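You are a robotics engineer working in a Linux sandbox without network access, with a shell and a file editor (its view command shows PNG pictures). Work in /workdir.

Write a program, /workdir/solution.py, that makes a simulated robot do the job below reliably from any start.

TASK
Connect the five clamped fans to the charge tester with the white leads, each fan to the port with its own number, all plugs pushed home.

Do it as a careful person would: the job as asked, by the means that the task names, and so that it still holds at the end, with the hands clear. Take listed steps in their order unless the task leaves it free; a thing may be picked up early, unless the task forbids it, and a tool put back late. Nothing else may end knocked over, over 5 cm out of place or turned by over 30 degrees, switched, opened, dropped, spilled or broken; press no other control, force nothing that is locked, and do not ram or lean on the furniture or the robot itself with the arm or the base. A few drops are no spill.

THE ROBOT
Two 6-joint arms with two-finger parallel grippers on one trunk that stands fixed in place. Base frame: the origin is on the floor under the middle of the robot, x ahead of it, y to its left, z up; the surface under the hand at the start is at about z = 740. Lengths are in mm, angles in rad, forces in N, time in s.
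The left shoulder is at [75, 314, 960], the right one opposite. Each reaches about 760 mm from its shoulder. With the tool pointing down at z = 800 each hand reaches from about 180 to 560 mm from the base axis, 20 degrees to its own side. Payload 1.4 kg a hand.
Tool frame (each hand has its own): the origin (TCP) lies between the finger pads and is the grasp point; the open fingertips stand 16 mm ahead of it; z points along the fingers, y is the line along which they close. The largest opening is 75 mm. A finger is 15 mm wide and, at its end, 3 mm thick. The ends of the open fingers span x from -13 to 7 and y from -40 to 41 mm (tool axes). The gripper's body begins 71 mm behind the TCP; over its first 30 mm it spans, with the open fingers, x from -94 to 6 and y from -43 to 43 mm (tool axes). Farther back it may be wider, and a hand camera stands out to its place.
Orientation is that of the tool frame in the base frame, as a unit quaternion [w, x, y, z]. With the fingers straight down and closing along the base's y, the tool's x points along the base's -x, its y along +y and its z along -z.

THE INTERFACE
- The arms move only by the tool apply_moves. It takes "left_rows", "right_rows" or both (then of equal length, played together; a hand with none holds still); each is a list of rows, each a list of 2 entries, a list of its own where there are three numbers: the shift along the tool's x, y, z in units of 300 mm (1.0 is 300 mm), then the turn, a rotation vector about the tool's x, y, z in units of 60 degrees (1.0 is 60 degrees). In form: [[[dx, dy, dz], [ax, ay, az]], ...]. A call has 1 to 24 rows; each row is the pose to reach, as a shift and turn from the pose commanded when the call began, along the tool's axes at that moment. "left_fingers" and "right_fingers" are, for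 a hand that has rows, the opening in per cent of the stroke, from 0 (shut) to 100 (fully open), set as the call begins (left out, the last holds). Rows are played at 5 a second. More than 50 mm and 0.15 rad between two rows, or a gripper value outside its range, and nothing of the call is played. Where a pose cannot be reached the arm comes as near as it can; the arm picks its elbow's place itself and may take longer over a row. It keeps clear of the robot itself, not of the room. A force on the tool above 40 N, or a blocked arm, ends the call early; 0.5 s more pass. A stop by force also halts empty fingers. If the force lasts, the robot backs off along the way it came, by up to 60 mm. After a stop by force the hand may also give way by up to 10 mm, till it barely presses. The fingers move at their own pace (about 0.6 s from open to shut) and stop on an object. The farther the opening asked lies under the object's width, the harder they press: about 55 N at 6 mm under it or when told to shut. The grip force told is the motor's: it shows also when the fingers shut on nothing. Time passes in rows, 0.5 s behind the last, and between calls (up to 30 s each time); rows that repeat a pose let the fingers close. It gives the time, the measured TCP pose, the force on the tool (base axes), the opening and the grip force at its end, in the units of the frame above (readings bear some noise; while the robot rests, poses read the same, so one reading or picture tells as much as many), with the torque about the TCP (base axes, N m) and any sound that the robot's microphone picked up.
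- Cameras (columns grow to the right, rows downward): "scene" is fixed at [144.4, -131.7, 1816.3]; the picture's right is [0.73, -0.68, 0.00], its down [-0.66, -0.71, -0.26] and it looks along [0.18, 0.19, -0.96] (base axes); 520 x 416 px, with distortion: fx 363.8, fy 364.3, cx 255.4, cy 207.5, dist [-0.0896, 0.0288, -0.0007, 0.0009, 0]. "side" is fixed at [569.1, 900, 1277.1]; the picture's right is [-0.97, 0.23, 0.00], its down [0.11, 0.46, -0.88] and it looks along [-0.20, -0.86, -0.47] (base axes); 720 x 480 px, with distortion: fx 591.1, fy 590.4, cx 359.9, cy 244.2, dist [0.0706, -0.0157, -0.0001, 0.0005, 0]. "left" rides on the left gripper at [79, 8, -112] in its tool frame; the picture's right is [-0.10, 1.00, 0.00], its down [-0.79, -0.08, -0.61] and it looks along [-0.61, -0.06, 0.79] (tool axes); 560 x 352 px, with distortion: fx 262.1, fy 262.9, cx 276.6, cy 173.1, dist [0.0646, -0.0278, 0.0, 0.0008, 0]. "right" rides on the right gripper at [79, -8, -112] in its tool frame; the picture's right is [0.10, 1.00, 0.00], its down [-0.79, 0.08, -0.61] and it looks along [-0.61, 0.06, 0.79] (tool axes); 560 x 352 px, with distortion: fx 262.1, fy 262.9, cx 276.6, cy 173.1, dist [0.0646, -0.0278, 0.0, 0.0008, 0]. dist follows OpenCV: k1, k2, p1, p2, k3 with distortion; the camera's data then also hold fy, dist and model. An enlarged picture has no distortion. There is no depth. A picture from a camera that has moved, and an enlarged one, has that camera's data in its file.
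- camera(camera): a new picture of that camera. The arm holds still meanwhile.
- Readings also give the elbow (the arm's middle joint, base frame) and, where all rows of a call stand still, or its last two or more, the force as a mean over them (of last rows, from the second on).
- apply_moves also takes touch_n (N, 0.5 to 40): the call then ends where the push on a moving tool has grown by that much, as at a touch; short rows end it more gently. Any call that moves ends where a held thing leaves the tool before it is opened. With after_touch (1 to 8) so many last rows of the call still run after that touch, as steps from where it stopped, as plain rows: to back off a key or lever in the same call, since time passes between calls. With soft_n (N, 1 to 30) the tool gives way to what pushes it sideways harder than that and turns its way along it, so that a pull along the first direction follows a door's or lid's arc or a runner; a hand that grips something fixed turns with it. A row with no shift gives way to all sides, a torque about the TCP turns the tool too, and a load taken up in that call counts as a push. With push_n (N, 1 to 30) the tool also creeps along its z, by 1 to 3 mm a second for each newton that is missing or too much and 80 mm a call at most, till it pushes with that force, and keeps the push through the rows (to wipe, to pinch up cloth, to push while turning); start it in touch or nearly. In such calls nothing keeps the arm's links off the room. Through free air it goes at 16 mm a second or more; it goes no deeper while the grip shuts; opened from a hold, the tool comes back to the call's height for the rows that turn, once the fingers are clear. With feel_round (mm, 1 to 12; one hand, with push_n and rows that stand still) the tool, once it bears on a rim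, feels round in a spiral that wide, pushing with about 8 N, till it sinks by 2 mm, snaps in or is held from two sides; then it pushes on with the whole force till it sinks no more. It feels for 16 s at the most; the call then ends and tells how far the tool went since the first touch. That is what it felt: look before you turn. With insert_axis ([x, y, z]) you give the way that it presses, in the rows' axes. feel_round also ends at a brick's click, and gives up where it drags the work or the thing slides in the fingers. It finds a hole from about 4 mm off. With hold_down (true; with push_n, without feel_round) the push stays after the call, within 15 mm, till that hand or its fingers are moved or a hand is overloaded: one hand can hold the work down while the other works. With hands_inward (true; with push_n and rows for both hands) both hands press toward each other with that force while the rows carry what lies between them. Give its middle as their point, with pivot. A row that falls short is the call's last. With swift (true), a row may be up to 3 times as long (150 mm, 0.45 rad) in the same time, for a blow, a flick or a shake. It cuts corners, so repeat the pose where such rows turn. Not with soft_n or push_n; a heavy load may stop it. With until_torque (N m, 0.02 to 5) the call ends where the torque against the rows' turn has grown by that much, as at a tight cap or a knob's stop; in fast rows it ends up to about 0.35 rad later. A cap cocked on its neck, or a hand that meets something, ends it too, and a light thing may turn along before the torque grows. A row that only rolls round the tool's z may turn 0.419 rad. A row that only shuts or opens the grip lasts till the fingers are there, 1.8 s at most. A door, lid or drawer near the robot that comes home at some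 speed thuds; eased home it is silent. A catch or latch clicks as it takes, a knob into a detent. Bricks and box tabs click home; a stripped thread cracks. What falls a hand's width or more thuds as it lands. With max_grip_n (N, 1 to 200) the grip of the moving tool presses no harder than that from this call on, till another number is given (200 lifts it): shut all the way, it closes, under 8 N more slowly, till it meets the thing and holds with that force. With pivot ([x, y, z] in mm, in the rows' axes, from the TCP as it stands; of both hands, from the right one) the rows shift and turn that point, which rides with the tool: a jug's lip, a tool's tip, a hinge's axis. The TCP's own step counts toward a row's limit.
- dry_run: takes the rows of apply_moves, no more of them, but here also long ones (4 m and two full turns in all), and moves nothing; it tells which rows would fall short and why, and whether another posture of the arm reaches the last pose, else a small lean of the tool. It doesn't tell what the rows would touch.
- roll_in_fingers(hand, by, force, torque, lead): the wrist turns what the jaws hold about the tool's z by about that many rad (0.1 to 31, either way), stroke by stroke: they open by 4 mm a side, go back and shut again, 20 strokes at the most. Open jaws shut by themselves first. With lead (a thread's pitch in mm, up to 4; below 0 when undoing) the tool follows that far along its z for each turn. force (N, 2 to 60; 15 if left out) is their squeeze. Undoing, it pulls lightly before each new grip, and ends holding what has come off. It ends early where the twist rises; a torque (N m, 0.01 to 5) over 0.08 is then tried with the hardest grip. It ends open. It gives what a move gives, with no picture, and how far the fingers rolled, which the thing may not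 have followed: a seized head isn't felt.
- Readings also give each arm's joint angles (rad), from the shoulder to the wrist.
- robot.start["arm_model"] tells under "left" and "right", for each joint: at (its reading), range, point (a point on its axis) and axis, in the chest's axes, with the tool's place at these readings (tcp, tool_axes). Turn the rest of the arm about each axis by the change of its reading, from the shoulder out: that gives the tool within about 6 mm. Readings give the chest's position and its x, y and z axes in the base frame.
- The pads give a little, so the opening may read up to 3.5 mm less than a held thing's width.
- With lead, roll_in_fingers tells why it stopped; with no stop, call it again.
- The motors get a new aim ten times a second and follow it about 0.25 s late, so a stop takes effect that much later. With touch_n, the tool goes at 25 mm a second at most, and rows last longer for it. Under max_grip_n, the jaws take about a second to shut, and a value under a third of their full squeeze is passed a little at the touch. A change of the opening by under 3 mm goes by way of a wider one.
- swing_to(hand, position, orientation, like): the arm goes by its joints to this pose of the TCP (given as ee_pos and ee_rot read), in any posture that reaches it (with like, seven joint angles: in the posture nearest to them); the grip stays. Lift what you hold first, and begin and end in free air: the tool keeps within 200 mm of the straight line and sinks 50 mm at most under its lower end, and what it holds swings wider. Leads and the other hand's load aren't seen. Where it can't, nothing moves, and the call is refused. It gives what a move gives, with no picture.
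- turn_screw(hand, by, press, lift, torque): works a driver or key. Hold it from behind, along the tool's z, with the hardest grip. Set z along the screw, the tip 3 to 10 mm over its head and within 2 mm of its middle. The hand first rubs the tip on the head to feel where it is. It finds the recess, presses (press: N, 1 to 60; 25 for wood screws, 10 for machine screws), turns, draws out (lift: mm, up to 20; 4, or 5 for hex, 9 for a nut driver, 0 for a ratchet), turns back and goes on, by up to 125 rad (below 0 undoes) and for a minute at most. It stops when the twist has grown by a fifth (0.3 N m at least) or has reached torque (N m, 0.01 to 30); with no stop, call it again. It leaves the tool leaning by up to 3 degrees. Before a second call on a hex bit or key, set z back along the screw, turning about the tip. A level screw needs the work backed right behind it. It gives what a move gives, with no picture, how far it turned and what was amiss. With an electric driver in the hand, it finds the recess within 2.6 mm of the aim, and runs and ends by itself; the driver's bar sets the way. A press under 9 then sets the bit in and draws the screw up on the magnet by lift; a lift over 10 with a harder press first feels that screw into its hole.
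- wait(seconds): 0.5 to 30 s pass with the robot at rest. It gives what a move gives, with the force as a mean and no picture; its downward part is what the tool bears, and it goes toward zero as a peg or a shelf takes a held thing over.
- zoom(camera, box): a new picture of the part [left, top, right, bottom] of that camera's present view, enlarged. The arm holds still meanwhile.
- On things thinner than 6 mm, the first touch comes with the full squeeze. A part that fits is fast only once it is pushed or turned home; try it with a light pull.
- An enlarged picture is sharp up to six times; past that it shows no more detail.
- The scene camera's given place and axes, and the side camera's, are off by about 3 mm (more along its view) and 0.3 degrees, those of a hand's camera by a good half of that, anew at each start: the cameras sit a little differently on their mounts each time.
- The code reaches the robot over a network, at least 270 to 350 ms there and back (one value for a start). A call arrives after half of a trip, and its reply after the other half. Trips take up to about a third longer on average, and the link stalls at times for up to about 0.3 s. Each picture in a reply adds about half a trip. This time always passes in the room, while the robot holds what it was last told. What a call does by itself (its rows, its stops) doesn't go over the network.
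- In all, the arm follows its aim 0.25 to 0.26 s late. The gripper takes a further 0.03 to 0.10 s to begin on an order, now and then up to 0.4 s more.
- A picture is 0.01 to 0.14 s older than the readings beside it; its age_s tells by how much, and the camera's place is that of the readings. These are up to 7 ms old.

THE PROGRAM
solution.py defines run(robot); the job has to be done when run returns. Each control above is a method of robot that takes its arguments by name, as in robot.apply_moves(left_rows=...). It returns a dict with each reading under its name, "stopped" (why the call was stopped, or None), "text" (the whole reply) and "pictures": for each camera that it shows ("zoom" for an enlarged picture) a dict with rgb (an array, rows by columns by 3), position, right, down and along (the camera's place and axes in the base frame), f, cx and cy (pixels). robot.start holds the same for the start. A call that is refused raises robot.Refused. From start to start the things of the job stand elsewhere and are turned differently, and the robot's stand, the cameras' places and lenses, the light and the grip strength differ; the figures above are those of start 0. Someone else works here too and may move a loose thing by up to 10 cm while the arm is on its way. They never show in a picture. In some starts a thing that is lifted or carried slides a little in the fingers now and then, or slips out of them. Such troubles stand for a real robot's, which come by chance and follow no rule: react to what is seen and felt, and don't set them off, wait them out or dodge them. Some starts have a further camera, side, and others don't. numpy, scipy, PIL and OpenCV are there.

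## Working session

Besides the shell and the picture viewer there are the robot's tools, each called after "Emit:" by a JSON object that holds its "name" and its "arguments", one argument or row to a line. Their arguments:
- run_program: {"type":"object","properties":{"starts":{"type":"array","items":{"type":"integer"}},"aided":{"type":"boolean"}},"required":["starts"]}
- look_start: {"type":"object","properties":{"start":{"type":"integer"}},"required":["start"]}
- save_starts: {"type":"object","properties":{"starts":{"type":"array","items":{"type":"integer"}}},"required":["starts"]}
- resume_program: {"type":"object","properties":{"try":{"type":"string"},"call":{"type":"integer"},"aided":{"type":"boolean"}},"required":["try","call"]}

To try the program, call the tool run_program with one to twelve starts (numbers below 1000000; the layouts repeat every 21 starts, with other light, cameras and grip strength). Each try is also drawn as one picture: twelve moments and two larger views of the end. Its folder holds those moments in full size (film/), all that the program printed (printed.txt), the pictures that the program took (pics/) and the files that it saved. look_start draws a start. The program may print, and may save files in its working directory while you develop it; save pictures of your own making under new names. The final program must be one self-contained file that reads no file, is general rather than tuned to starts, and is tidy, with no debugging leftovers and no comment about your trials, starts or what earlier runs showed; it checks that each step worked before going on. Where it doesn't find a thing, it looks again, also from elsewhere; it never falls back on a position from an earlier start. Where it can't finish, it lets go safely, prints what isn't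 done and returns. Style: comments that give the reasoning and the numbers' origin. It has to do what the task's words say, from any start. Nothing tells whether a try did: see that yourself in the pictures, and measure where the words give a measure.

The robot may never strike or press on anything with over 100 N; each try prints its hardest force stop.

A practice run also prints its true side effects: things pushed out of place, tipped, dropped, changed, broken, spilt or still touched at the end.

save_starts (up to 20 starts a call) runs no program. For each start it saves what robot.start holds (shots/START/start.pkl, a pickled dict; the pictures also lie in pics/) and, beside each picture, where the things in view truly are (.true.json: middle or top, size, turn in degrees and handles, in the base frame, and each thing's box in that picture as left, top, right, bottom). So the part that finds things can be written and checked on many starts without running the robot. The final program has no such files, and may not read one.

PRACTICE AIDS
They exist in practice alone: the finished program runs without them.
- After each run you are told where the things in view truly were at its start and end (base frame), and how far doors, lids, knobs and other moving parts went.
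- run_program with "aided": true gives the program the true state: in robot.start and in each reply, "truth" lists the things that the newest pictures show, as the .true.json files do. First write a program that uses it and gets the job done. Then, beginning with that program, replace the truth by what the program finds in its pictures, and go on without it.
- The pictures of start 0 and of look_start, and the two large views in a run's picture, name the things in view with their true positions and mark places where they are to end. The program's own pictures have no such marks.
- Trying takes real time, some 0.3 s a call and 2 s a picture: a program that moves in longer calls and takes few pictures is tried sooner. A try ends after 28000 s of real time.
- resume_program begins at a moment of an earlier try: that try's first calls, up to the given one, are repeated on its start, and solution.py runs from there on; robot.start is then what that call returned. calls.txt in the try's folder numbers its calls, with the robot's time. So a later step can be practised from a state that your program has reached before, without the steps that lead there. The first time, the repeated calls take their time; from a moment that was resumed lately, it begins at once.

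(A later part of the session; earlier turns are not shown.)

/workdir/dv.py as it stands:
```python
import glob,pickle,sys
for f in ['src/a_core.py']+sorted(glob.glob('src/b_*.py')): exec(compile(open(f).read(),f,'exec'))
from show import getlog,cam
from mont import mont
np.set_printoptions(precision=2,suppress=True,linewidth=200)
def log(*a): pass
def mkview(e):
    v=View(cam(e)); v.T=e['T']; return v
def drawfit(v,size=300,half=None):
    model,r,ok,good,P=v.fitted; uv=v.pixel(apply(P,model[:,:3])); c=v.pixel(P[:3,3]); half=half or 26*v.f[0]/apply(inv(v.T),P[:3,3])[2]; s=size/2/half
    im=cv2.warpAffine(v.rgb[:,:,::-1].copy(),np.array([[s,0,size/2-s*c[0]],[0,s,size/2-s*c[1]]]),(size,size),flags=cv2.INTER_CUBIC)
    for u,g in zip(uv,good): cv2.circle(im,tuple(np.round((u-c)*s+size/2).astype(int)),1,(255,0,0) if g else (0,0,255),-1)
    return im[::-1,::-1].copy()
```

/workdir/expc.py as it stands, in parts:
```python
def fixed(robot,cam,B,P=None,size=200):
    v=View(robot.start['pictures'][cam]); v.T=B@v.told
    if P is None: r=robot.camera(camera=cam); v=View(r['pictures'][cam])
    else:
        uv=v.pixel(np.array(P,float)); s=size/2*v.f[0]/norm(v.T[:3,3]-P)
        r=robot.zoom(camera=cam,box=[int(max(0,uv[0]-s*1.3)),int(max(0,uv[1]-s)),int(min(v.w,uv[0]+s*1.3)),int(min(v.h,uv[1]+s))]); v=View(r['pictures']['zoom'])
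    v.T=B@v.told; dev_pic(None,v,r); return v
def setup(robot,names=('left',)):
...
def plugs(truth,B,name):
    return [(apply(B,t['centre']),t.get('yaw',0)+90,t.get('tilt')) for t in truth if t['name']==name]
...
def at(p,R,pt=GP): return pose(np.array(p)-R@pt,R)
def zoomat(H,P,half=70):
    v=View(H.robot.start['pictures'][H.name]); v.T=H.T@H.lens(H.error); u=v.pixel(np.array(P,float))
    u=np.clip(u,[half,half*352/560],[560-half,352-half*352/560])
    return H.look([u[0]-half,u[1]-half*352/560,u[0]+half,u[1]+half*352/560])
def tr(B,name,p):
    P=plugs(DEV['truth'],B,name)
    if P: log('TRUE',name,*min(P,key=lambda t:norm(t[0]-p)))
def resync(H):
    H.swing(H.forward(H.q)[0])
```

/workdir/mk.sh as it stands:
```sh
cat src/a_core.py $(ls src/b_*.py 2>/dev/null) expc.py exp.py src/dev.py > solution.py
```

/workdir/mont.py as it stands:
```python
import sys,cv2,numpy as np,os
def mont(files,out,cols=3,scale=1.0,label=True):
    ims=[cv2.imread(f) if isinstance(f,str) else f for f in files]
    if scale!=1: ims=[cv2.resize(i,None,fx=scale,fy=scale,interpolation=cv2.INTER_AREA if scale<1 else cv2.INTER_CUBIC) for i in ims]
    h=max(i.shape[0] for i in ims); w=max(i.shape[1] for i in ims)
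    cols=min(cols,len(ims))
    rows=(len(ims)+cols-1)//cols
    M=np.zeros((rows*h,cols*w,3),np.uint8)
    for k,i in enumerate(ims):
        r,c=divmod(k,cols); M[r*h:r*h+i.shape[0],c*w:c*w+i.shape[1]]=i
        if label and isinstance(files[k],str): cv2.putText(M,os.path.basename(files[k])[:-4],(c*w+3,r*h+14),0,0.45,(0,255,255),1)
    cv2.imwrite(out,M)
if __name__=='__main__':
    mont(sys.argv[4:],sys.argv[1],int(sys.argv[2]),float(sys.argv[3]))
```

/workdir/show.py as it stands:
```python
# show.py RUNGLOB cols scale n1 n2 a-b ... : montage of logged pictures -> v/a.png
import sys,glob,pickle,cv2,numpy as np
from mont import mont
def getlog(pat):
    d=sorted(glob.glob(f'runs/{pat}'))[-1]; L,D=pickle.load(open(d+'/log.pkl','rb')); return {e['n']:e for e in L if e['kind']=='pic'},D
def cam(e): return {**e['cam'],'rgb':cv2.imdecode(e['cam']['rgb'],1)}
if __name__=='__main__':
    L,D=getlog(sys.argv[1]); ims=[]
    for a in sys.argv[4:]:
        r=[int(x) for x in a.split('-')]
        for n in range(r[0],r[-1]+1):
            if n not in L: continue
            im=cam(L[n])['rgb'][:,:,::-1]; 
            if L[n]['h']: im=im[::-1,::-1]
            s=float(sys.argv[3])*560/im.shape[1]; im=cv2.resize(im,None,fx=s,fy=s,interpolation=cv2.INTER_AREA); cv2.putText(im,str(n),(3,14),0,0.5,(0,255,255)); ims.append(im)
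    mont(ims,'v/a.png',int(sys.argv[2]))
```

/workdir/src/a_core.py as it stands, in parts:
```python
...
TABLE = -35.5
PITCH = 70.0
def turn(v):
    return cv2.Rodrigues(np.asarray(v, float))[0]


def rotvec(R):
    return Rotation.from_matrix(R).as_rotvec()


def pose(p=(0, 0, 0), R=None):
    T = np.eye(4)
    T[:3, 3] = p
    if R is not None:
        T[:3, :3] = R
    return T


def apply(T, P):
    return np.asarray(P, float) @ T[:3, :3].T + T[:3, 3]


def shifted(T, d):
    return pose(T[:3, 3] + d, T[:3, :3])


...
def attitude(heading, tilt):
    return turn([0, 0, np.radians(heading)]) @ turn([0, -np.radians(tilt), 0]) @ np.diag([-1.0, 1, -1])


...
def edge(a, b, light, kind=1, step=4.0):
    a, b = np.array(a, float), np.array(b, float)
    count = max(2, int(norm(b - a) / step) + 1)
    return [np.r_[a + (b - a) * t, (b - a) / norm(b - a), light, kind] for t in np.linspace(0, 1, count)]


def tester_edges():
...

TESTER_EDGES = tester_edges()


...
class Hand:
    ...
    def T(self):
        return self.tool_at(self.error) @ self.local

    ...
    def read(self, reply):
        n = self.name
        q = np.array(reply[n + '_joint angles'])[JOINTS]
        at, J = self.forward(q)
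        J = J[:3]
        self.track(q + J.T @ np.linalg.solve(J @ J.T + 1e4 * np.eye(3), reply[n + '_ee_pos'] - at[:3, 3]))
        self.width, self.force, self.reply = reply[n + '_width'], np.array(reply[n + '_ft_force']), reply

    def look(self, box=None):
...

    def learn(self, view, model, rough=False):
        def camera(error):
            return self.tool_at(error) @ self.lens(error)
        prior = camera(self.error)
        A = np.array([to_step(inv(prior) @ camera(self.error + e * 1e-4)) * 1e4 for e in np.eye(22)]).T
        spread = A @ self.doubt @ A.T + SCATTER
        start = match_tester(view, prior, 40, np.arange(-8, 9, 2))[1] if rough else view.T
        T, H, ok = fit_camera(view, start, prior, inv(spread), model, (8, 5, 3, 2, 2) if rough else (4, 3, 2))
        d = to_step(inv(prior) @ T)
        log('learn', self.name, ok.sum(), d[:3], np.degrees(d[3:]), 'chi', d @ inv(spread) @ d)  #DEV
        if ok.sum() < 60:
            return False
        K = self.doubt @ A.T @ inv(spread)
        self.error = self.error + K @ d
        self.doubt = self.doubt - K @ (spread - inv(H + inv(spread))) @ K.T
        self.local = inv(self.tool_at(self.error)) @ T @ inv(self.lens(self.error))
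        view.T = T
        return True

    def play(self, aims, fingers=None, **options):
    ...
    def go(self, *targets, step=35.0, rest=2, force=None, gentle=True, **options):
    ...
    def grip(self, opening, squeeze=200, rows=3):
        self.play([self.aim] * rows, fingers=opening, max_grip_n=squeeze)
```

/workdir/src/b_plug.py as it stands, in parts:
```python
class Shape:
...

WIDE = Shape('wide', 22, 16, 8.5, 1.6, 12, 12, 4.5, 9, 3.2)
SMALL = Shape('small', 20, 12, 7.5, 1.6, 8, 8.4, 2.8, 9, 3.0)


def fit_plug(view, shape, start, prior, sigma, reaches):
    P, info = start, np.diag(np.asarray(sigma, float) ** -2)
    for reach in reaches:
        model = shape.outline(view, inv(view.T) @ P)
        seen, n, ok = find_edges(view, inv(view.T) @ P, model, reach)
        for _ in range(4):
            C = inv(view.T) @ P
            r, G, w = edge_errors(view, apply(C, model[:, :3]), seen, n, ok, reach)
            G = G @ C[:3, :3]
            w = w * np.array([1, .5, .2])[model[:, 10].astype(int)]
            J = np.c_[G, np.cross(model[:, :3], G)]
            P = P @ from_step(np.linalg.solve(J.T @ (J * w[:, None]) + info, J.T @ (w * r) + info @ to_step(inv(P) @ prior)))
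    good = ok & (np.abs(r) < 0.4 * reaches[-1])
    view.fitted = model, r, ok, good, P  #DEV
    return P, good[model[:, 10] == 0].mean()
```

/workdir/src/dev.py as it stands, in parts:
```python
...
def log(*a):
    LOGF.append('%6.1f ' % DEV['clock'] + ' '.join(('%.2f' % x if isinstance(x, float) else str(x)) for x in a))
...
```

```bash
cd /workdir && sed -n '/^def run(robot)/,/^import pickle/p' runs/006_start0/solution.py | head -70; cat runs/006_start0/calls.txt | cut -c1-260 | tail -12
```

```text
def run(robot):
    B,(H,)=setup(robot)
    P=plugs(robot.start['truth'],B,'wide plug'); pw,hd,_=min(P,key=lambda t:norm(t[0][:2]-[30,280]))
    P=plugs(robot.start['truth'],B,'small plug'); p,hd,_=min(P,key=lambda t:norm(t[0][:2]-[50,240])); log(p,hd)
    for q,h,a in (([70,200,20],0,-15),([30,190,10],70,20)):
        H.go(shifted(H.T,[0,0,40]),pose(np.array(q)+[0,0,60],attitude(h,a)),pose(np.array(q)+[0,0,25],attitude(h,a))); H.learn(H.look(),TESTER_EDGES); zoomat(H,p,60); zoomat(H,pw,60)
    R=attitude(hd,28); p=p.copy(); p[2]=TABLE+7
    H.go(shifted(H.T,[0,0,60]),at(p+[0,0,100],R),at(p+[0,0,20],R),fingers=30)
    H.go(at(p+[0,0,0],R),step=8); zoomat(H,p)
    H.grip(0); zoomat(H,p); tr(B,'small plug',p)
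    R=attitude(0,28)
    H.go(shifted(H.T,[0,0,120])); H.look([200,80,340,168])
    H.go(at([120,70,120],R),at([150,70,16],R)); H.look(); H.look([200,80,340,168]); fixed(robot,'side',B,[100,70,15],260); tr(B,'small plug',H.T[:3,3])
    H.go(at([157,70,16],R),step=3); H.look([200,80,340,168]); fixed(robot,'side',B,[170,70,15],80)
    ax=H.aim[:3,:3].T@[1,0,0]
    try: H.play([H.aim]*4,push_n=15,feel_round=4,insert_axis=ax.tolist())
    except Stopped as e: log('stopped',e)
    log(H.T[:3,3],np.degrees(rotvec(H.T[:3,:3]@R.T)),H.force)
    H.look([200,80,340,168]); fixed(robot,'side',B,[170,70,15],80); tr(B,'small plug',H.T[:3,3])
    H.grip(30); log(H.T[:3,3])
    H.play([shifted(H.aim,[-30,0,40])]); resync(H)
    H.go(at([120,70,100],attitude(0,10))); H.look(); fixed(robot,'side',B,[100,70,15],260); tr(B,'small plug',[170,70,15]); tr(B,'wide plug',[170,70,15])
import pickle, time, traceback
def run(robot):
    try: _run(robot)
    except Exception:
        print(traceback.format_exc()[-700:]); log(traceback.format_exc())
    finally: dev_dump()
29 50.6 s apply_moves
30 51.0 s zoom
31 51.5 s zoom
32 64.6 s apply_moves
33 65.0 s zoom
34 65.5 s zoom
35 67.4 s apply_moves
36 68.8 s apply_moves
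37 69.9 s swing_to
38 72.8 s apply_moves
39 73.2 s camera
40 73.7 s zoom
```

```bash
cd /workdir && python3 show.py '006*' 3 1 1 2 5 8 14 15 17 18 21
```

```text
(no output)
```

View /workdir/v/a.png

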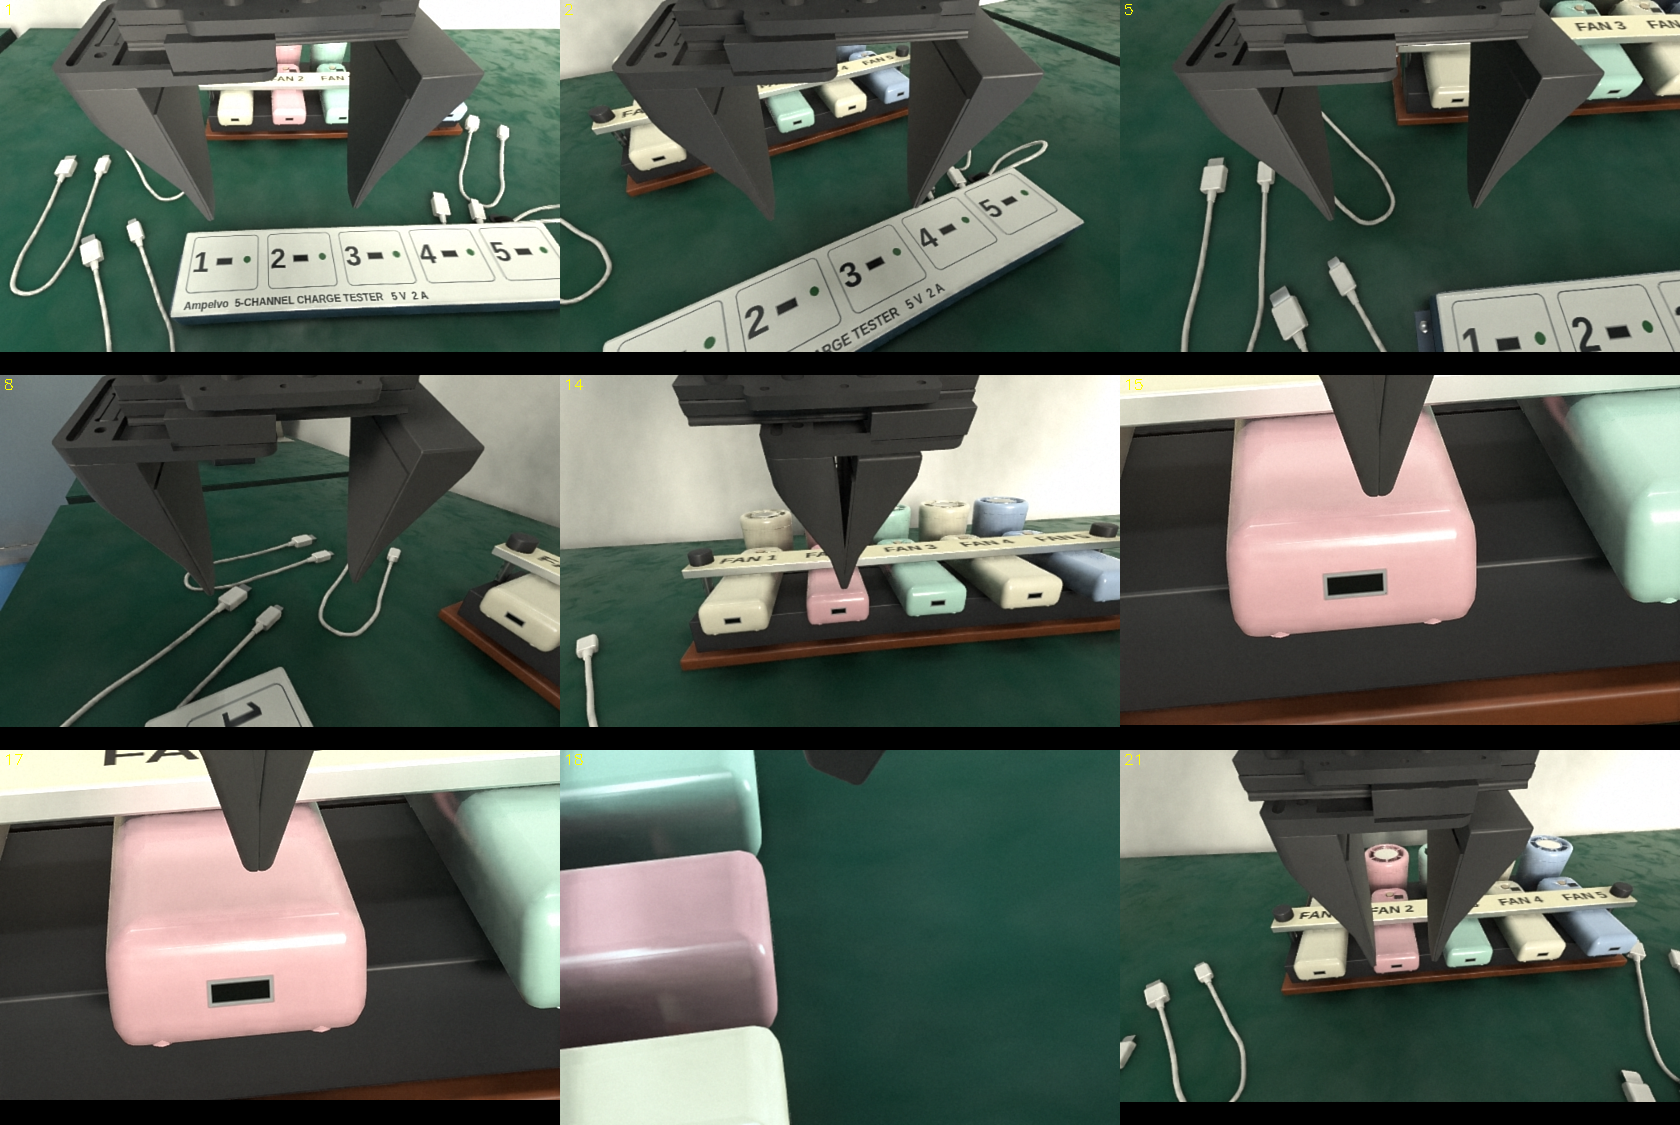

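```bash
cd /workdir && python3 - <<'E'
s=open('src/b_plug.py').read()
s=s.replace("WIDE = Shape('wide', 22, 16, 8.5, 1.6, 12, 12, 4.5, 9, 3.2)","WIDE = Shape('wide', 24.2, 16.2, 9.2, 2.1, 8.8, 12.2, 4.5, 9, 3.35)")
s=s.replace("SMALL = Shape('small', 20, 12, 7.5, 1.6, 8, 8.4, 2.8, 9, 3.0)","SMALL = Shape('small', 22, 12.45, 8.1, 2.05, 6.5, 8.4, 2.8, 9, 3.17)")
open('src/b_plug.py','w').write(s)
s=open('src/a_core.py').read()
s=s.replace('''TESTER_EDGES = tester_edges()
''','''def socket_edges():
    M = []
    for y in PITCH * np.arange(-2, 3):
        c = SOCKET + [0, y, 0]
        for s in (-1, 1):
            M += edge(c + [0, -4.2, s * 1.8], c + [0, 4.2, s * 1.8], [0, 0, s], 1, 0.6)
            M += edge(c + [0, s * 5, -1.2], c + [0, s * 5, 1.2], [0, s, 0], 1, 0.3)
    return np.array(M)


SOCKET = np.array([178.6, 0, 16.1])
TESTER_EDGES = tester_edges()
SOCKET_EDGES = socket_edges()
BENCH_EDGES = np.vstack([TESTER_EDGES, SOCKET_EDGES])
''')
open('src/a_core.py','w').write(s)
E
cat >> expc.py <<'E'
def flat(p,hd): return pose(p,turn([0,0,np.radians(hd)]))
def ang(P): 
    x=P[:3,0]; return np.array([np.degrees(np.arctan2(x[1],x[0])),np.degrees(np.arcsin(x[2])),np.degrees(np.arcsin(P[2,1]))])
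def pick(H,shape,p,hd,tilt,back=0.):
    R=attitude(hd,tilt); p=np.array(p,float); p[2]=TABLE+shape.thick/2
    H.go(shifted(H.T,[0,0,max(0,80-H.T[2,3])+1]),at(p+[0,0,110],R),at(p+[0,0,30],R),fingers=34)
    v=zoomat(H,p,60); P0=flat(p,hd); P,g=fit_plug(v,shape,P0,P0,[6,6,4,.03,.03,.2],(24,16,8,4,3)); log('on table',P[:3,3],ang(P),g,'from',p,hd)
    R=attitude(ang(P)[0],tilt); p=apply(P,[-back,0,0]); 
    H.go(at(p+[0,0,12],R),at(p+[0,0,3],R),step=8)
    v=zoomat(H,p,70); P,g=fit_plug(v,shape,P,P,[3,3,3,.03,.03,.1],(16,8,4,3)); log('on table',P[:3,3],ang(P),g)
    G=inv(H.T)@P; log('rel',G[:3,3]); H.grip(0); log('w',H.width)
    G[1,3]=0; H.go(shifted(H.T,[0,0,25]))
    return held(H,shape,G)
def held(H,shape,G,v=None):
    P=H.T@G; v=v or zoomat(H,P[:3,3],70); P,g=fit_plug(v,shape,P,P,[2,1,2,.03,.1,.03],(16,8,4,3)); G=inv(H.T)@P
    log('held',G[:3,3],np.degrees(rotvec(G[:3,:3])),g,'world',P[:3,3],ang(P),'tip',apply(P,shape.tip)); return G
E
cat > exp.py <<'E'
def run(robot):
    B,(H,)=setup(robot)
    P=plugs(robot.start['truth'],B,'small plug'); p,hd,_=min(P,key=lambda t:norm(t[0][:2]-[50,240])); log(p,hd)
    G=pick(H,SMALL,p,hd,28,2)
    S=SOCKET+[0,70,0]
    def tipat(d): return pose(S+d-SMALL.tip)@inv(G)
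    H.go(shifted(H.T,[0,0,120]),tipat([-40,0,100]),tipat([-40,0,15]))
    H.learn(H.look(),BENCH_EDGES); G=held(H,SMALL,G)
    H.go(tipat([-12,0,8]),step=10); v=zoomat(H,S-[15,0,0],80); H.learn(v,BENCH_EDGES); G=held(H,SMALL,G,v)
    H.go(tipat([-3,0,0]),step=5); v=zoomat(H,S-[15,0,0],80); G=held(H,SMALL,G,v)
    fixed(robot,'side',B,[100,70,15],260); fixed(robot,'side',B,[170,70,15],80); tr(B,'small plug',S)
    ax=H.aim[:3,:3].T@[1,0,0]
    try: H.play([H.aim]*4,push_n=15,feel_round=3,insert_axis=ax.tolist())
    except Stopped as e: log('stopped',e)
    log(H.T[:3,3],H.force)
    v=zoomat(H,S-[15,0,0],80); G=held(H,SMALL,G,v); fixed(robot,'side',B,[170,70,15],80); tr(B,'small plug',S)
    H.grip(30); log(H.T[:3,3])
    H.play([shifted(H.aim,[-30,0,40])]); resync(H)
    H.go(at([120,70,100],attitude(0,10))); H.look(); fixed(robot,'side',B,[100,70,15],260); tr(B,'small plug',[170,70,15]); tr(B,'wide plug',[170,70,15])
E
sh mk.sh
```

```text
(no output)
```

Emit:
{"name": "run_program", "arguments": {
  "starts": [0],
  "aided": true
}}

```text
start 0: the program ran to its end; ended at 70 s after 34 calls; force stops 0; side effects: none; picture: runs/008_start0/film.png
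truly, at the start (base frame, mm): charging lead middle [543.0, 265.0, 742.0]; wide plug middle [603.0, 335.0, 744.0], turned -54.0 degrees; small plug middle [628.0, 301.0, 744.0], turned -54.0 degrees; charging lead middle [449.0, 347.0, 742.0]; wide plug middle [538.0, 374.0, 744.0], turned -86.0 degrees; small plug middle [541.0, 332.0, 744.0], turned -86.0 degrees; charging lead middle [355.0, 238.0, 742.0]; wide plug middle [424.0, 300.0, 744.0], turned -61.0 degrees; small plug middle [444.0, 263.0, 744.0], turned -61.0 degrees; charging lead middle [437.0, -157.0, 757.0]; wide plug middle [464.0, -85.0, 744.0], turned -104.0 degrees; small plug middle [455.0, -125.0, 745.0], turned -104.0 degrees; charging lead middle [521.0, -167.0, 742.0]; wide plug middle [610.0, -195.0, 744.0], turned -121.0 degrees; small plug middle [588.0, -231.0, 744.0], turned -121.0 degrees
truly, at the end (base frame, mm): charging lead middle [543.0, 265.0, 742.0]; wide plug middle [603.0, 335.0, 744.0], turned -54.0 degrees; small plug middle [628.0, 301.0, 744.0], turned -54.0 degrees; charging lead middle [449.0, 347.0, 742.0]; wide plug middle [538.0, 374.0, 744.0], turned -86.0 degrees; small plug middle [541.0, 332.0, 744.0], turned -86.0 degrees; charging lead middle [437.0, 165.0, 769.0]; wide plug middle [437.0, 287.0, 748.0], turned -10.0 degrees; small plug middle [549.0, 122.0, 746.0], turned -98.0 degrees; charging lead middle [437.0, -157.0, 757.0]; wide plug middle [464.0, -85.0, 744.0], turned -104.0 degrees; small plug middle [455.0, -125.0, 745.0], turned -104.0 degrees; charging lead middle [521.0, -167.0, 742.0]; wide plug middle [610.0, -195.0, 744.0], turned -121.0 degrees; small plug middle [588.0, -231.0, 744.0], turned -121.0 degrees
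```

```bash
cd /workdir && tail -n +14 runs/008_start0/log.txt | cut -c1-260 | grep -v PIC; python3 show.py '008*' 4 0.8 5-16
```

```text
  15.3 [ -8.1   9.9  -0.9 -21.2 -13.6  47.2] [-2.8  2.5  1.9  0.   1.7  0.3 -0.1  0.   0.  -0.   0.9  0.1  0.2  0.2  1.3  1. ]
  15.3 [ 51.  242.  -31.5] 29.00
  20.6 go l [ 45.8 239.1   5.6] err [-2.4 -0.9 -2.5] [-0.1  0.7 -0.3] F [-0.5 -0.5  1.5] w 34.00 
  20.6 on table [ 42.1 240.1 -28.4] [41.4  2.3 -1.2] 0.25 from [ 51.  242.  -31.4] 29.00
  24.8 go l [ 36.1 234.8 -18.5] err [-3.4  0.  -1.4] [-0.1  0.8 -0.1] F [-1.  -0.5  3.8] w 34.00 
  24.8 on table [ 42.2 239.8 -28. ] [39.6  2.  -0.4] 0.38
  24.8 rel [-5.2 -2.8 12.6]
  27.1 w 11.20
  29.3 go l [ 34.7 234.2   5.2] err [ 2.4 -0.6  1.2] [-0.1 -0.5 -0. ] F [ 0.2  0.9 -2.5] w 11.20 
  29.3 held [-4.3  0.8 13.2] [   0.6 -149.5   -1.2] 0.37 world [ 44.3 240.9  -2.4] [40.8 -2.3 -1.3] tip [ 57.6 252.3  -3.1]
  34.6 go l [110.7  69.   40.3] err [-0.9  0.4 -0.8] [0.2 0.2 0.3] F [ 0.  -0.2  0.7] w 11.20 
  34.6 learn left 203 [1.  0.8 0.5] [-0.1 -0.2  0.1] chi 3.67
  34.6 held [-4.8  0.4 13.4] [   0.4 -151.1   -1.4] 0.39 world [120.1  69.7  32. ] [-0.1  1.5 -0. ] tip [137.6  69.7  32.5]
  38.2 go l [138.5  69.4  33.5] err [ 0.8 -0.4 -0.1] [ 0.1 -0.3 -0. ] F [-2.9  1.8 -0.3] w 11.20 
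  38.2 learn left 0 [0. 0. 0.] [ 0. -0. -0.] chi 0.00
  38.2 held [-4.7  0.4 13.6] [   0.5 -151.7   -1.2] 0.48 world [149.9  69.6  24.5] [-0.   0.9  0.2] tip [167.4  69.6  24.8]
  40.8 go l [147.5  69.4  25.9] err [-1.5 -0.9  1.4] [ 0.4  0.1 -0. ] F [-3.7  1.5  0.9] w 11.20 
  40.8 held [-5.3  0.4 14.4] [   0.6 -151.6   -1.1] 0.45 world [157.3  69.2  17.9] [-0.1 -0.2  0.4] tip [174.8  69.2  17.9]
  40.8 TRUE small plug [163.   68.   14.5] -1.00 90
  61.4 TEXT ['the left tool went since the first touch: [3.4, 2.5, 5.2]']
  61.4 [153.6  72.4  28.6] [-7.6 -1.2  4.4]
  61.4 held [-6.8  0.4 15.9] [   0.3 -154.8   -3. ] 0.49 world [164.   72.6  15.1] [ -3.2 -11.5  -0.3] tip [181.1  71.7  11.6]
  61.4 TRUE small plug [164.   69.   12.5] -4.00 78
  64.2 [170.2  69.4  29.6]
  69.2 go l [116.5  70.  108.5] err [1.3 1.  1.5] [ 0.1 -0.4 -0.1] F [-4.   2.9 -1.6] w 30.40 
  69.2 TRUE small plug [156.  101.  -29.5] -8.00 80
  69.2 TRUE wide plug [  71.  -106.   -31.5] -14.00 90
```

View /workdir/v/a.png

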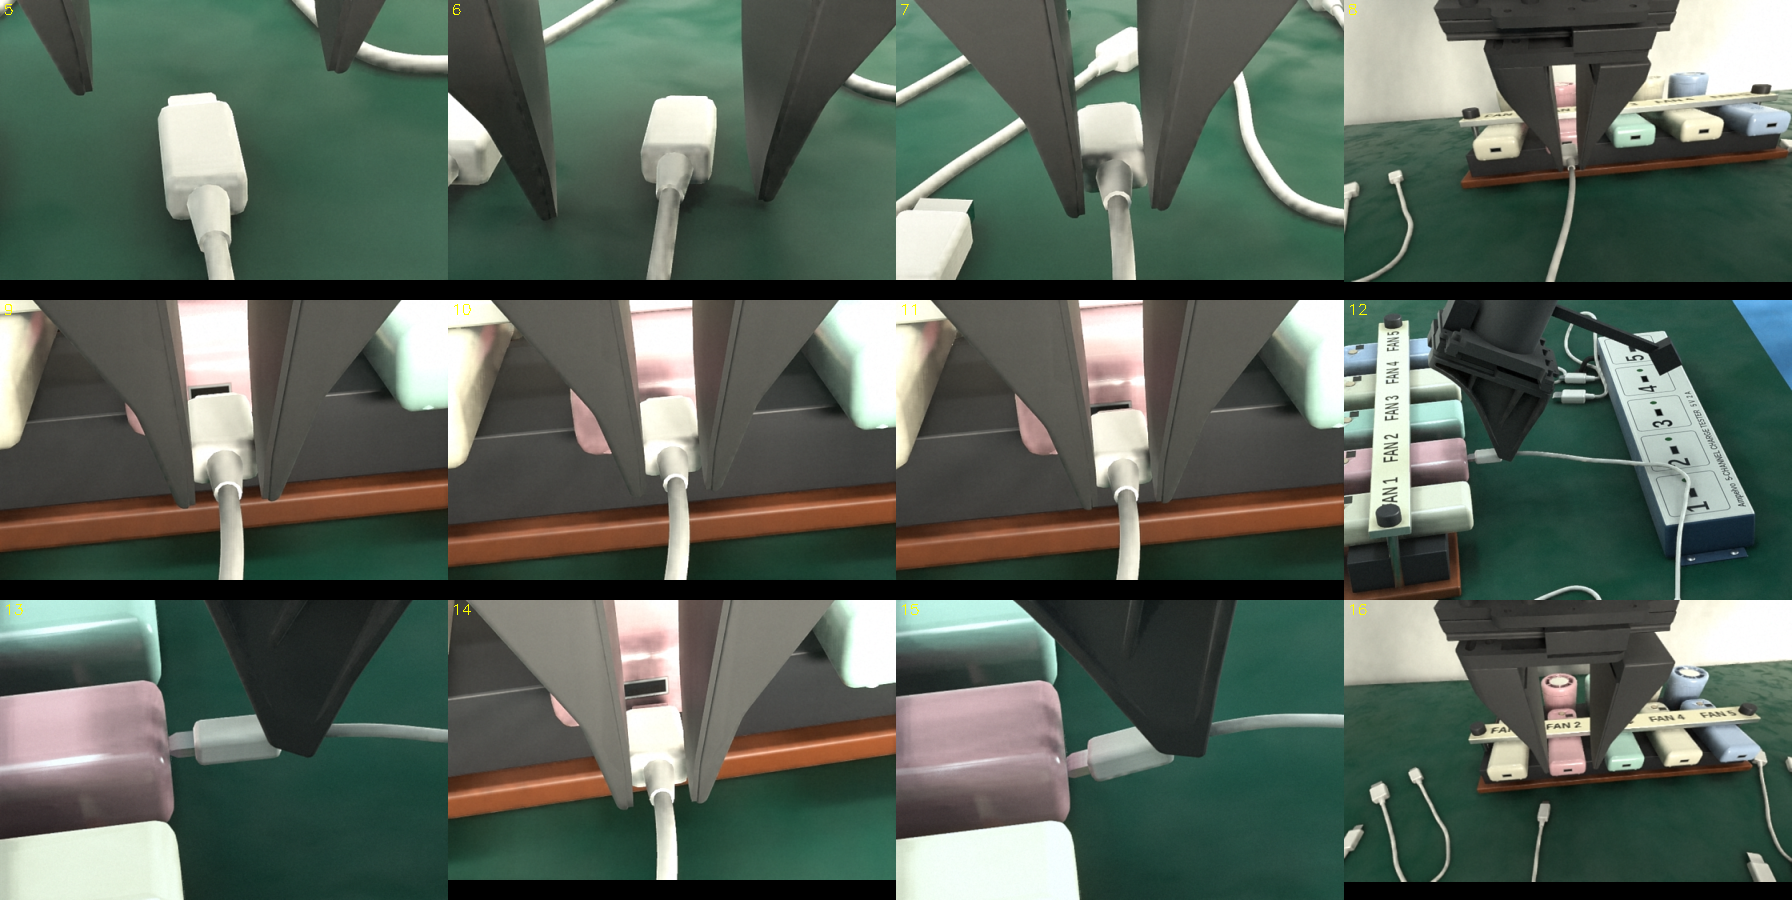

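```bash
cd /workdir && cat > an5.py <<'E'
from dv import *
L,D=getlog('008*')
def flat(p,hd): return pose(p,turn([0,0,np.radians(hd)]))
def ang(P): 
    x=P[:3,0]; return np.array([np.degrees(np.arctan2(x[1],x[0])),np.degrees(np.arcsin(x[2])),np.degrees(np.arcsin(P[2,1]))])
ims=[]
for n in (5,6):
    v=mkview(L[n]); print(v.rgb.shape,v.f)
    for reaches,p in (((24,16,8,4,3),[51,242,-31.4]),((60,40,24,16,8,4,3),[51,242,-31.4]),((60,40,40,24,24,16,16,8,4,3),[47,244,-31.4])):
        P0=flat(p,29); P,g=fit_plug(v,SMALL,P0,P0,[6,6,4,.03,.03,.2],reaches); print(P[:3,3],ang(P),g); ims.append(drawfit(v,450))
mont(ims,'v/a.png',3)
E
python3 an5.py
```

```text
(350, 560, 3) [1227.5 1227.5]
[ 42.13 240.12 -28.4 ] [41.39  2.26 -1.19] 0.25842696629213485
[ 45.06 243.62 -30.31] [29.84 -0.23  0.5 ] 1.0
[ 45.06 243.62 -30.3 ] [29.84 -0.24  0.49] 1.0
(350, 560, 3) [1048.8 1048.8]
[ 45.12 240.38 -30.34] [29.84 -0.01  0.54] 0.9620253164556962
[ 45.12 240.38 -30.34] [29.85 -0.01  0.52] 0.9620253164556962
[ 45.11 240.37 -30.34] [29.85 -0.01  0.53] 0.9743589743589743
```

View /workdir/v/a.png

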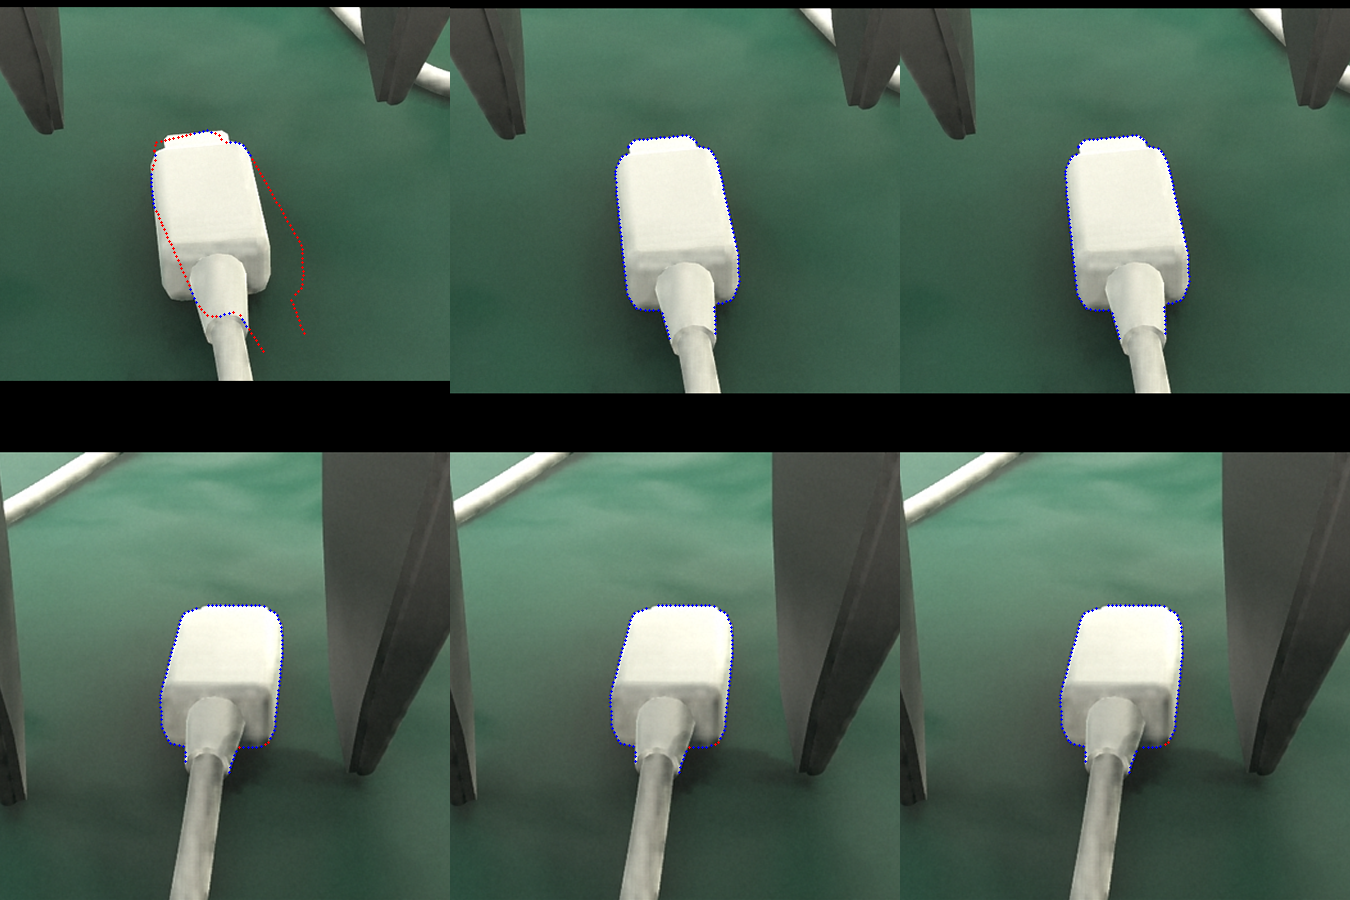

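```bash
cd /workdir && python3 - <<'E'
s=open('src/b_plug.py').read()
s=s.replace('''def fit_plug(view, shape, start, prior, sigma, reaches):
    P, info = start, np.diag(np.asarray(sigma, float) ** -2)
    for reach in reaches:
''','''def fit_plug(view, shape, start, prior, sigma, span):
    P, info = start, np.diag(np.asarray(sigma, float) ** -2)
    reach, reaches = span * view.f[0] / apply(inv(view.T), P[:3, 3])[2], [3, 3]
    while reach > 3.5:
        reaches.insert(-2, reach)
        reach /= 1.5
    for reach in reaches:
''')
open('src/b_plug.py','w').write(s)
s=open('expc.py').read()
s=s.replace("(24,16,8,4,3)","8").replace("[3,3,3,.03,.03,.1],(16,8,4,3)","[3,3,3,.03,.03,.1],6").replace("(16,8,4,3)","span").replace("def held(H,shape,G,v=None):","def held(H,shape,G,v=None,span=3):")
open('expc.py','w').write(s)
s=open('src/a_core.py').read()
s=s.replace("def learn(self, view, model, rough=False):","def learn(self, view, model, rough=False, free=True, reaches=(4, 3, 2)):").replace("if rough else (4, 3, 2))","if rough else reaches)")
s=s.replace('''        K = self.doubt @ A.T @ inv(spread)
        self.error = self.error + K @ d
        self.doubt = self.doubt - K @ (spread - inv(H + inv(spread))) @ K.T
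''','''        if free:
            K = self.doubt @ A.T @ inv(spread)
            self.error = self.error + K @ d
            self.doubt = self.doubt - K @ (spread - inv(H + inv(spread))) @ K.T
''')
open('src/a_core.py','w').write(s)
E
cat > exp.py <<'E'
def run(robot):
    B,(H,)=setup(robot)
    P=plugs(robot.start['truth'],B,'small plug'); p,hd,_=min(P,key=lambda t:norm(t[0][:2]-[50,240])); log(p,hd)
    G=pick(H,SMALL,p,hd,28,2)
    S=SOCKET+[0,70,0]
    def tipat(d): return pose(S+d-SMALL.tip)@inv(G)
    H.go(shifted(H.T,[0,0,120]),tipat([-40,0,100]),tipat([-40,0,15]))
    H.learn(H.look(),BENCH_EDGES); G=held(H,SMALL,G)
    def see(tag,free=False):
        v=zoomat(H,S-[5,0,0],135); H.learn(v,SOCKET_EDGES,free=free,reaches=(12,8,5,3)); P=H.T@G; P2,g=fit_plug(v,SMALL,P,P,[1,1,1,.03,.1,.03],2)
        log('SEE',tag,apply(P,SMALL.tip)-S,ang(P),'refit',apply(P2,SMALL.tip)-S,ang(P2),g,'F',H.force)
    H.go(tipat([-12,0,0]),step=10)
    for dy,dz in ((0,0),(0,0),(0,1),(0,-1),(1.5,0),(-1.5,0),(0,2),(0,-2),(0,0)):
        H.go(tipat([-3,dy,dz]),step=4); see('near %s %s'%(dy,dz))
        H.go(tipat([4,dy,dz]),step=2,force=np.array([1.,0,0])); see('in')
        H.go(shifted(H.T,[-12,0,0]),step=4); see('out')
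    H.go(tipat([-3,0,0]),step=4); see('near')
    H.go(tipat([4,0,0]),step=2,force=np.array([1.,0,0])); see('in')
    for F in (2,4,7,10,14,18):
        H.go(tipat([6.5,0,0]),step=2,force=np.array([F,0,0.]),rest=4); see('F%d'%F)
    fixed(robot,'side',B,[170,70,15],80); tr(B,'small plug',S)
    H.go(H.T,rest=4); see('relax')
    H.grip(30); log(H.T[:3,3])
    H.go(shifted(H.T,[-10,0,40]),at([120,70,100],attitude(0,10))); H.look(); fixed(robot,'side',B,[100,70,15],260); fixed(robot,'side',B,[170,70,15],80); tr(B,'small plug',[170,70,15]); tr(B,'wide plug',[170,70,15])
E
sh mk.sh
```

```text
(no output)
```

Emit:
{"name": "run_program", "arguments": {
  "starts": [0],
  "aided": true
}}

```text
start 0: the program ran to its end; ended at 134 s after 89 calls; force stops 0; side effects: usb lead c is still touched; picture: runs/009_start0/film.png
truly, at the start (base frame, mm): charging lead middle [543.0, 265.0, 742.0]; wide plug middle [603.0, 335.0, 744.0], turned -54.0 degrees; small plug middle [628.0, 301.0, 744.0], turned -54.0 degrees; charging lead middle [449.0, 347.0, 742.0]; wide plug middle [538.0, 374.0, 744.0], turned -86.0 degrees; small plug middle [541.0, 332.0, 744.0], turned -86.0 degrees; charging lead middle [355.0, 238.0, 742.0]; wide plug middle [424.0, 300.0, 744.0], turned -61.0 degrees; small plug middle [444.0, 263.0, 744.0], turned -61.0 degrees; charging lead middle [437.0, -157.0, 757.0]; wide plug middle [464.0, -85.0, 744.0], turned -104.0 degrees; small plug middle [455.0, -125.0, 745.0], turned -104.0 degrees; charging lead middle [521.0, -167.0, 742.0]; wide plug middle [610.0, -195.0, 744.0], turned -121.0 degrees; small plug middle [588.0, -231.0, 744.0], turned -121.0 degrees
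truly, at the end (base frame, mm): charging lead middle [543.0, 265.0, 742.0]; wide plug middle [603.0, 335.0, 744.0], turned -54.0 degrees; small plug middle [628.0, 301.0, 744.0], turned -54.0 degrees; charging lead middle [449.0, 347.0, 742.0]; wide plug middle [538.0, 374.0, 744.0], turned -86.0 degrees; small plug middle [541.0, 332.0, 744.0], turned -86.0 degrees; charging lead middle [447.0, 152.0, 781.0]; wide plug middle [440.0, 285.0, 748.0], turned -9.0 degrees; small plug middle [563.0, 91.0, 792.0], turned -93.0 degrees; charging lead middle [437.0, -157.0, 757.0]; wide plug middle [464.0, -85.0, 744.0], turned -104.0 degrees; small plug middle [455.0, -125.0, 745.0], turned -104.0 degrees; charging lead middle [521.0, -167.0, 742.0]; wide plug middle [610.0, -195.0, 744.0], turned -121.0 degrees; small plug middle [588.0, -231.0, 744.0], turned -121.0 degrees
Traceback (most recent call last):
  File "solution.py", line 511, in run
    try: _run(robot)
         ~~~~^^^^^^^
  File "solution.py", line 485, in run
    H.go(tipat([6.5,0,0]),step=2,force=np.array([F,0,0.]),rest=4); see('F%d'%F)
    ~~~~^^^^^^^^^^^^^^^^^^^^^^^^^^^^^^^^^^^^^^^^^^^^^^^^^^^^^^^^^
  File "solution.py", line 349, in go
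    self.play(aims + aims[-1:] * rest, **options)
    ~~~~~~~~~^^^^^^^^^^^^^^^^^^^^^^^^^^^^^^^^^^^^
  File "solution.py", line 324, in play
    raise Stopped(self.reply['stopped'] or 'out of reach')
<run_path>.Stopped: stopped in row 7 (left hand): the arm was blocked; the commanded pose is now the measured one
```

```bash
cd /workdir && grep -E 'SEE|TEXT|held|TRUE|rel|on table|Error' runs/009_start0/log.txt | cut -c1-200
```

```text
  20.5 on table [ 45.4 243.9 -30.2] [29.7 -0.2  0.7] 1.00 from [ 51.  242.  -31.4] 29.00
  23.5 on table [ 44.7 242.6 -30.5] [29.6 -0.   0.7] 0.90
  23.5 rel [-5.9 -3.9 15.4]
  28.0 held [-6.7  1.1 17.6] [  -5.6 -153.3    1.6] 0.39 world [ 49.6 247.6  -4. ] [33.8  1.1  0.2] tip [ 64.2 257.3  -3.7]
  33.1 held [-7.5  1.1 19.3] [  -3.5 -154.1    0.1] 0.32 world [121.2  68.5  30.6] [-2.1  0.8 -0.8] tip [138.6  67.8  30.9]
  38.8 SEE near 0 0 [-3.8 -2.3  1.1] [-0.3  0.  -0.2] refit [-3.7 -3.6  1.2] [-2.9  0.3 -0. ] 0.55 F [-3.4  1.7  0. ]
  41.6 SEE in [ 2.4 -3.2  2.5] [-0.2  0.1  0. ] refit [ 2.6 -4.7  2.5] [-3.   0.1 -0.3] 0.58 F [-3.9  1.2  0.4]
  44.5 SEE out [-10.5  -1.4  -0.8] [-0.  -0.5  0.1] refit [-10.2  -1.8  -0.9] [-1.2 -1.  -0.4] 0.38 F [ 3.6 -1.9 -0.2]
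  47.2 SEE near 0 0 [-5.3 -1.7  2.7] [-0.2  0.2 -0. ] refit [-5.3 -3.   2.7] [-2.8  0.3  0.1] 0.57 F [-3.4  1.2  0.3]
  50.2 SEE in [ 2.4 -2.9  2.4] [-0.2  0.   0. ] refit [ 2.5 -4.3  2.4] [-2.9  0.1 -0.1] 0.57 F [-4.8  1.6  0. ]
  53.1 SEE out [-11.3  -0.5  -1.4] [ 0.  -0.7  0.4] refit [-11.2  -0.9  -1.4] [-0.5  1.  -0.3] 0.51 F [ 3.7 -1.1 -0.8]
  55.7 SEE near 0 1 [-1.2 -2.9  5.5] [-0.1  0.7 -0.3] refit [-1.2 -4.3  5.5] [-2.8  0.8 -0.7] 0.53 F [-3.2  1.4  0.8]
  58.6 SEE in [ 2.4 -2.2  3.4] [-0.2  0.2 -0.2] refit [ 2.4 -3.5  3.4] [-2.8  0.4 -0.5] 0.58 F [-5.1  2.1  0.7]
  61.5 SEE out [-11.2   0.8  -1.4] [ 0.1 -0.5  0.1] refit [-11.2   0.4  -1.4] [-0.5  1.4 -0.6] 0.51 F [ 3.7 -0.5  0. ]
  64.1 SEE near 0 -1 [-3.3 -2.1  2.1] [-0.4  0.4 -0. ] refit [-3.3 -3.5  2.1] [-2.9  0.5 -0.2] 0.60 F [-3.2  1.4 -0.3]
  67.0 SEE in [ 2.4 -2.4  0.8] [-0.3  0.1 -0.1] refit [ 2.4 -3.8  0.7] [-2.9  0.1 -0.3] 0.60 F [-4.9  1.7  0.6]
  69.8 SEE out [-10.7   0.   -3.2] [-0.2 -0.4  0.2] refit [-10.3  -0.4  -3.5] [-0.7 -0.4 -0.3] 0.52 F [ 2.5 -1.4 -0.3]
  72.5 SEE near 1.5 0 [-3.  -0.7  3. ] [-0.4  0.4  0.1] refit [-2.8 -2.   2.9] [-2.9  0.4  0.4] 0.57 F [-2.7  1.1  0.1]
  75.4 SEE in [ 2.3 -1.1  1.7] [-0.4 -0.1  0. ] refit [ 2.4 -2.5  1.7] [-3.1  0.  -0.2] 0.55 F [-4.7  1.9  0.3]
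  78.2 SEE out [-10.3   1.9  -1.2] [-0.1 -0.5  0.2] refit [-10.    1.5  -2.1] [-0.7 -2.4 -0.3] 0.42 F [ 2.6 -1.7 -0.5]
  80.9 SEE near -1.5 0 [-2.  -2.3  2.9] [ 0.   0.3 -0.2] refit [-2.1 -3.6  2.3] [-2.5 -1.3 -0.8] 0.59 F [-4.2  2.4 -0.3]
  83.5 SEE in [ 2.5 -4.2  2.8] [-0.2  0.2 -0. ] refit [ 2.5 -5.6  2. ] [-2.9 -1.3 -0.3] 0.56 F [-3.6  2.  -0.1]
  86.4 SEE out [-11.8  -1.7  -2.1] [-0.1 -0.7  0.2] refit [-11.7  -2.3  -2.9] [-1.  -1.9 -0.7] 0.43 F [ 3.1 -1.2 -0.1]
  89.0 SEE near 0 2 [-3.3 -3.1  5.1] [-0.3  0.3 -0.1] refit [-3.3 -4.5  4.4] [-3.  -1.1 -0.5] 0.59 F [-2.5  1.3  0.2]
  91.9 SEE in [ 2.4 -3.2  4.5] [-0.2  0.3 -0.3] refit [ 2.2 -4.5  3.9] [-2.7 -1.  -0.3] 0.58 F [-5.1  1.2  0. ]
  94.7 SEE out [-10.1  -0.2   0.6] [-0.2 -0.4  0.1] refit [-10.2  -1.5  -0. ] [-2.6 -2.  -0. ] 0.51 F [ 3.  -1.2 -0.4]
  97.4 SEE near 0 -2 [-2.9 -2.   0.8] [-0.3  0.3 -0.1] refit [-3.1 -3.3  0.3] [-2.7 -0.8 -0.2] 0.58 F [-2.7  1.4  0.2]
 100.2 SEE in [ 2.8 -1.3  0.2] [-0.3  0.2  0. ] refit [ 2.8 -2.7 -1.3] [-2.9 -2.7 -0.5] 0.61 F [-5.4  1.4  1.1]
 103.1 SEE out [-9.7  2.7 -3.9] [-0.1 -0.5  0.1] refit [-9.5  2.1 -5.2] [-0.9 -2.9 -0.4] 0.50 F [ 2.9 -1.8 -0.3]
 105.7 SEE near 0 0 [-2.1 -0.5  3.4] [-0.1  0.3 -0.1] refit [-2.3 -1.9  2.2] [-2.8 -2.3 -0.4] 0.58 F [-3.5  1.7  0.1]
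 108.4 SEE in [ 2.5 -2.3  2.1] [-0.2  0.1  0. ] refit [ 2.3 -3.7  0.8] [-2.8 -2.8 -0. ] 0.55 F [-4.9  2.1  0. ]
 111.2 SEE out [-10.9  -0.2  -2. ] [-0.  -0.6  0.1] refit [-10.9  -0.8  -3.3] [-0.8 -2.2 -0.5] 0.55 F [ 3.6 -1.2 -2.1]
 113.8 SEE near [-2.  -2.5  3.8] [-0.3  0.5 -0.2] refit [-2.2 -3.8  2.6] [-2.7 -2.1 -0.5] 0.57 F [-3.   1.6  0.1]
 116.7 SEE in [ 2.5 -2.3  2.9] [-0.3  0.1  0.1] refit [ 2.4 -3.7  1.7] [-2.9 -2.4  0. ] 0.55 F [-4.5  0.9  0.6]
 119.7 SEE F2 [ 2.8 -1.9  1.4] [-0.4 -0.2  0.1] refit [ 2.7 -3.1  0.1] [-2.5 -2.9  0.2] 0.64 F [-5.5  0.8  1.1]
 122.6 SEE F4 [ 3.5 -1.2  0.7] [-0.4 -0.4  0.2] refit [ 3.4 -2.4 -0.9] [-2.8 -3.5  0.3] 0.60 F [-7.2  1.   1. ]
 125.5 SEE F7 [ 4.5 -0.7  0.8] [-0.4 -0.2  0.1] refit [ 4.3 -2.1 -1.3] [-2.9 -4.5 -0.4] 0.61 F [-10.5   1.7   0.6]
 128.1 SEE F10 [ 5.6 -0.4  0.7] [-0.3 -0.   0. ] refit [ 5.6 -1.8  0. ] [-3.  -1.3 -0.7] 0.59 F [-14.4   2.5   0.3]
 130.7 TEXT ['heard: snap']
 130.7 SEE F14 [9.5 0.2 0.3] [ 0.1  0.6 -0.3] refit [ 9.4 -1.1 -1.8] [-2.6 -3.7 -1.2] 0.61 F [-16.8   1.1  -0.6]
 134.1 TEXT ['stops so far: 1', 'stopped in row 7 (left hand): the arm was blocked; the commanded pose is now the measured one']
```

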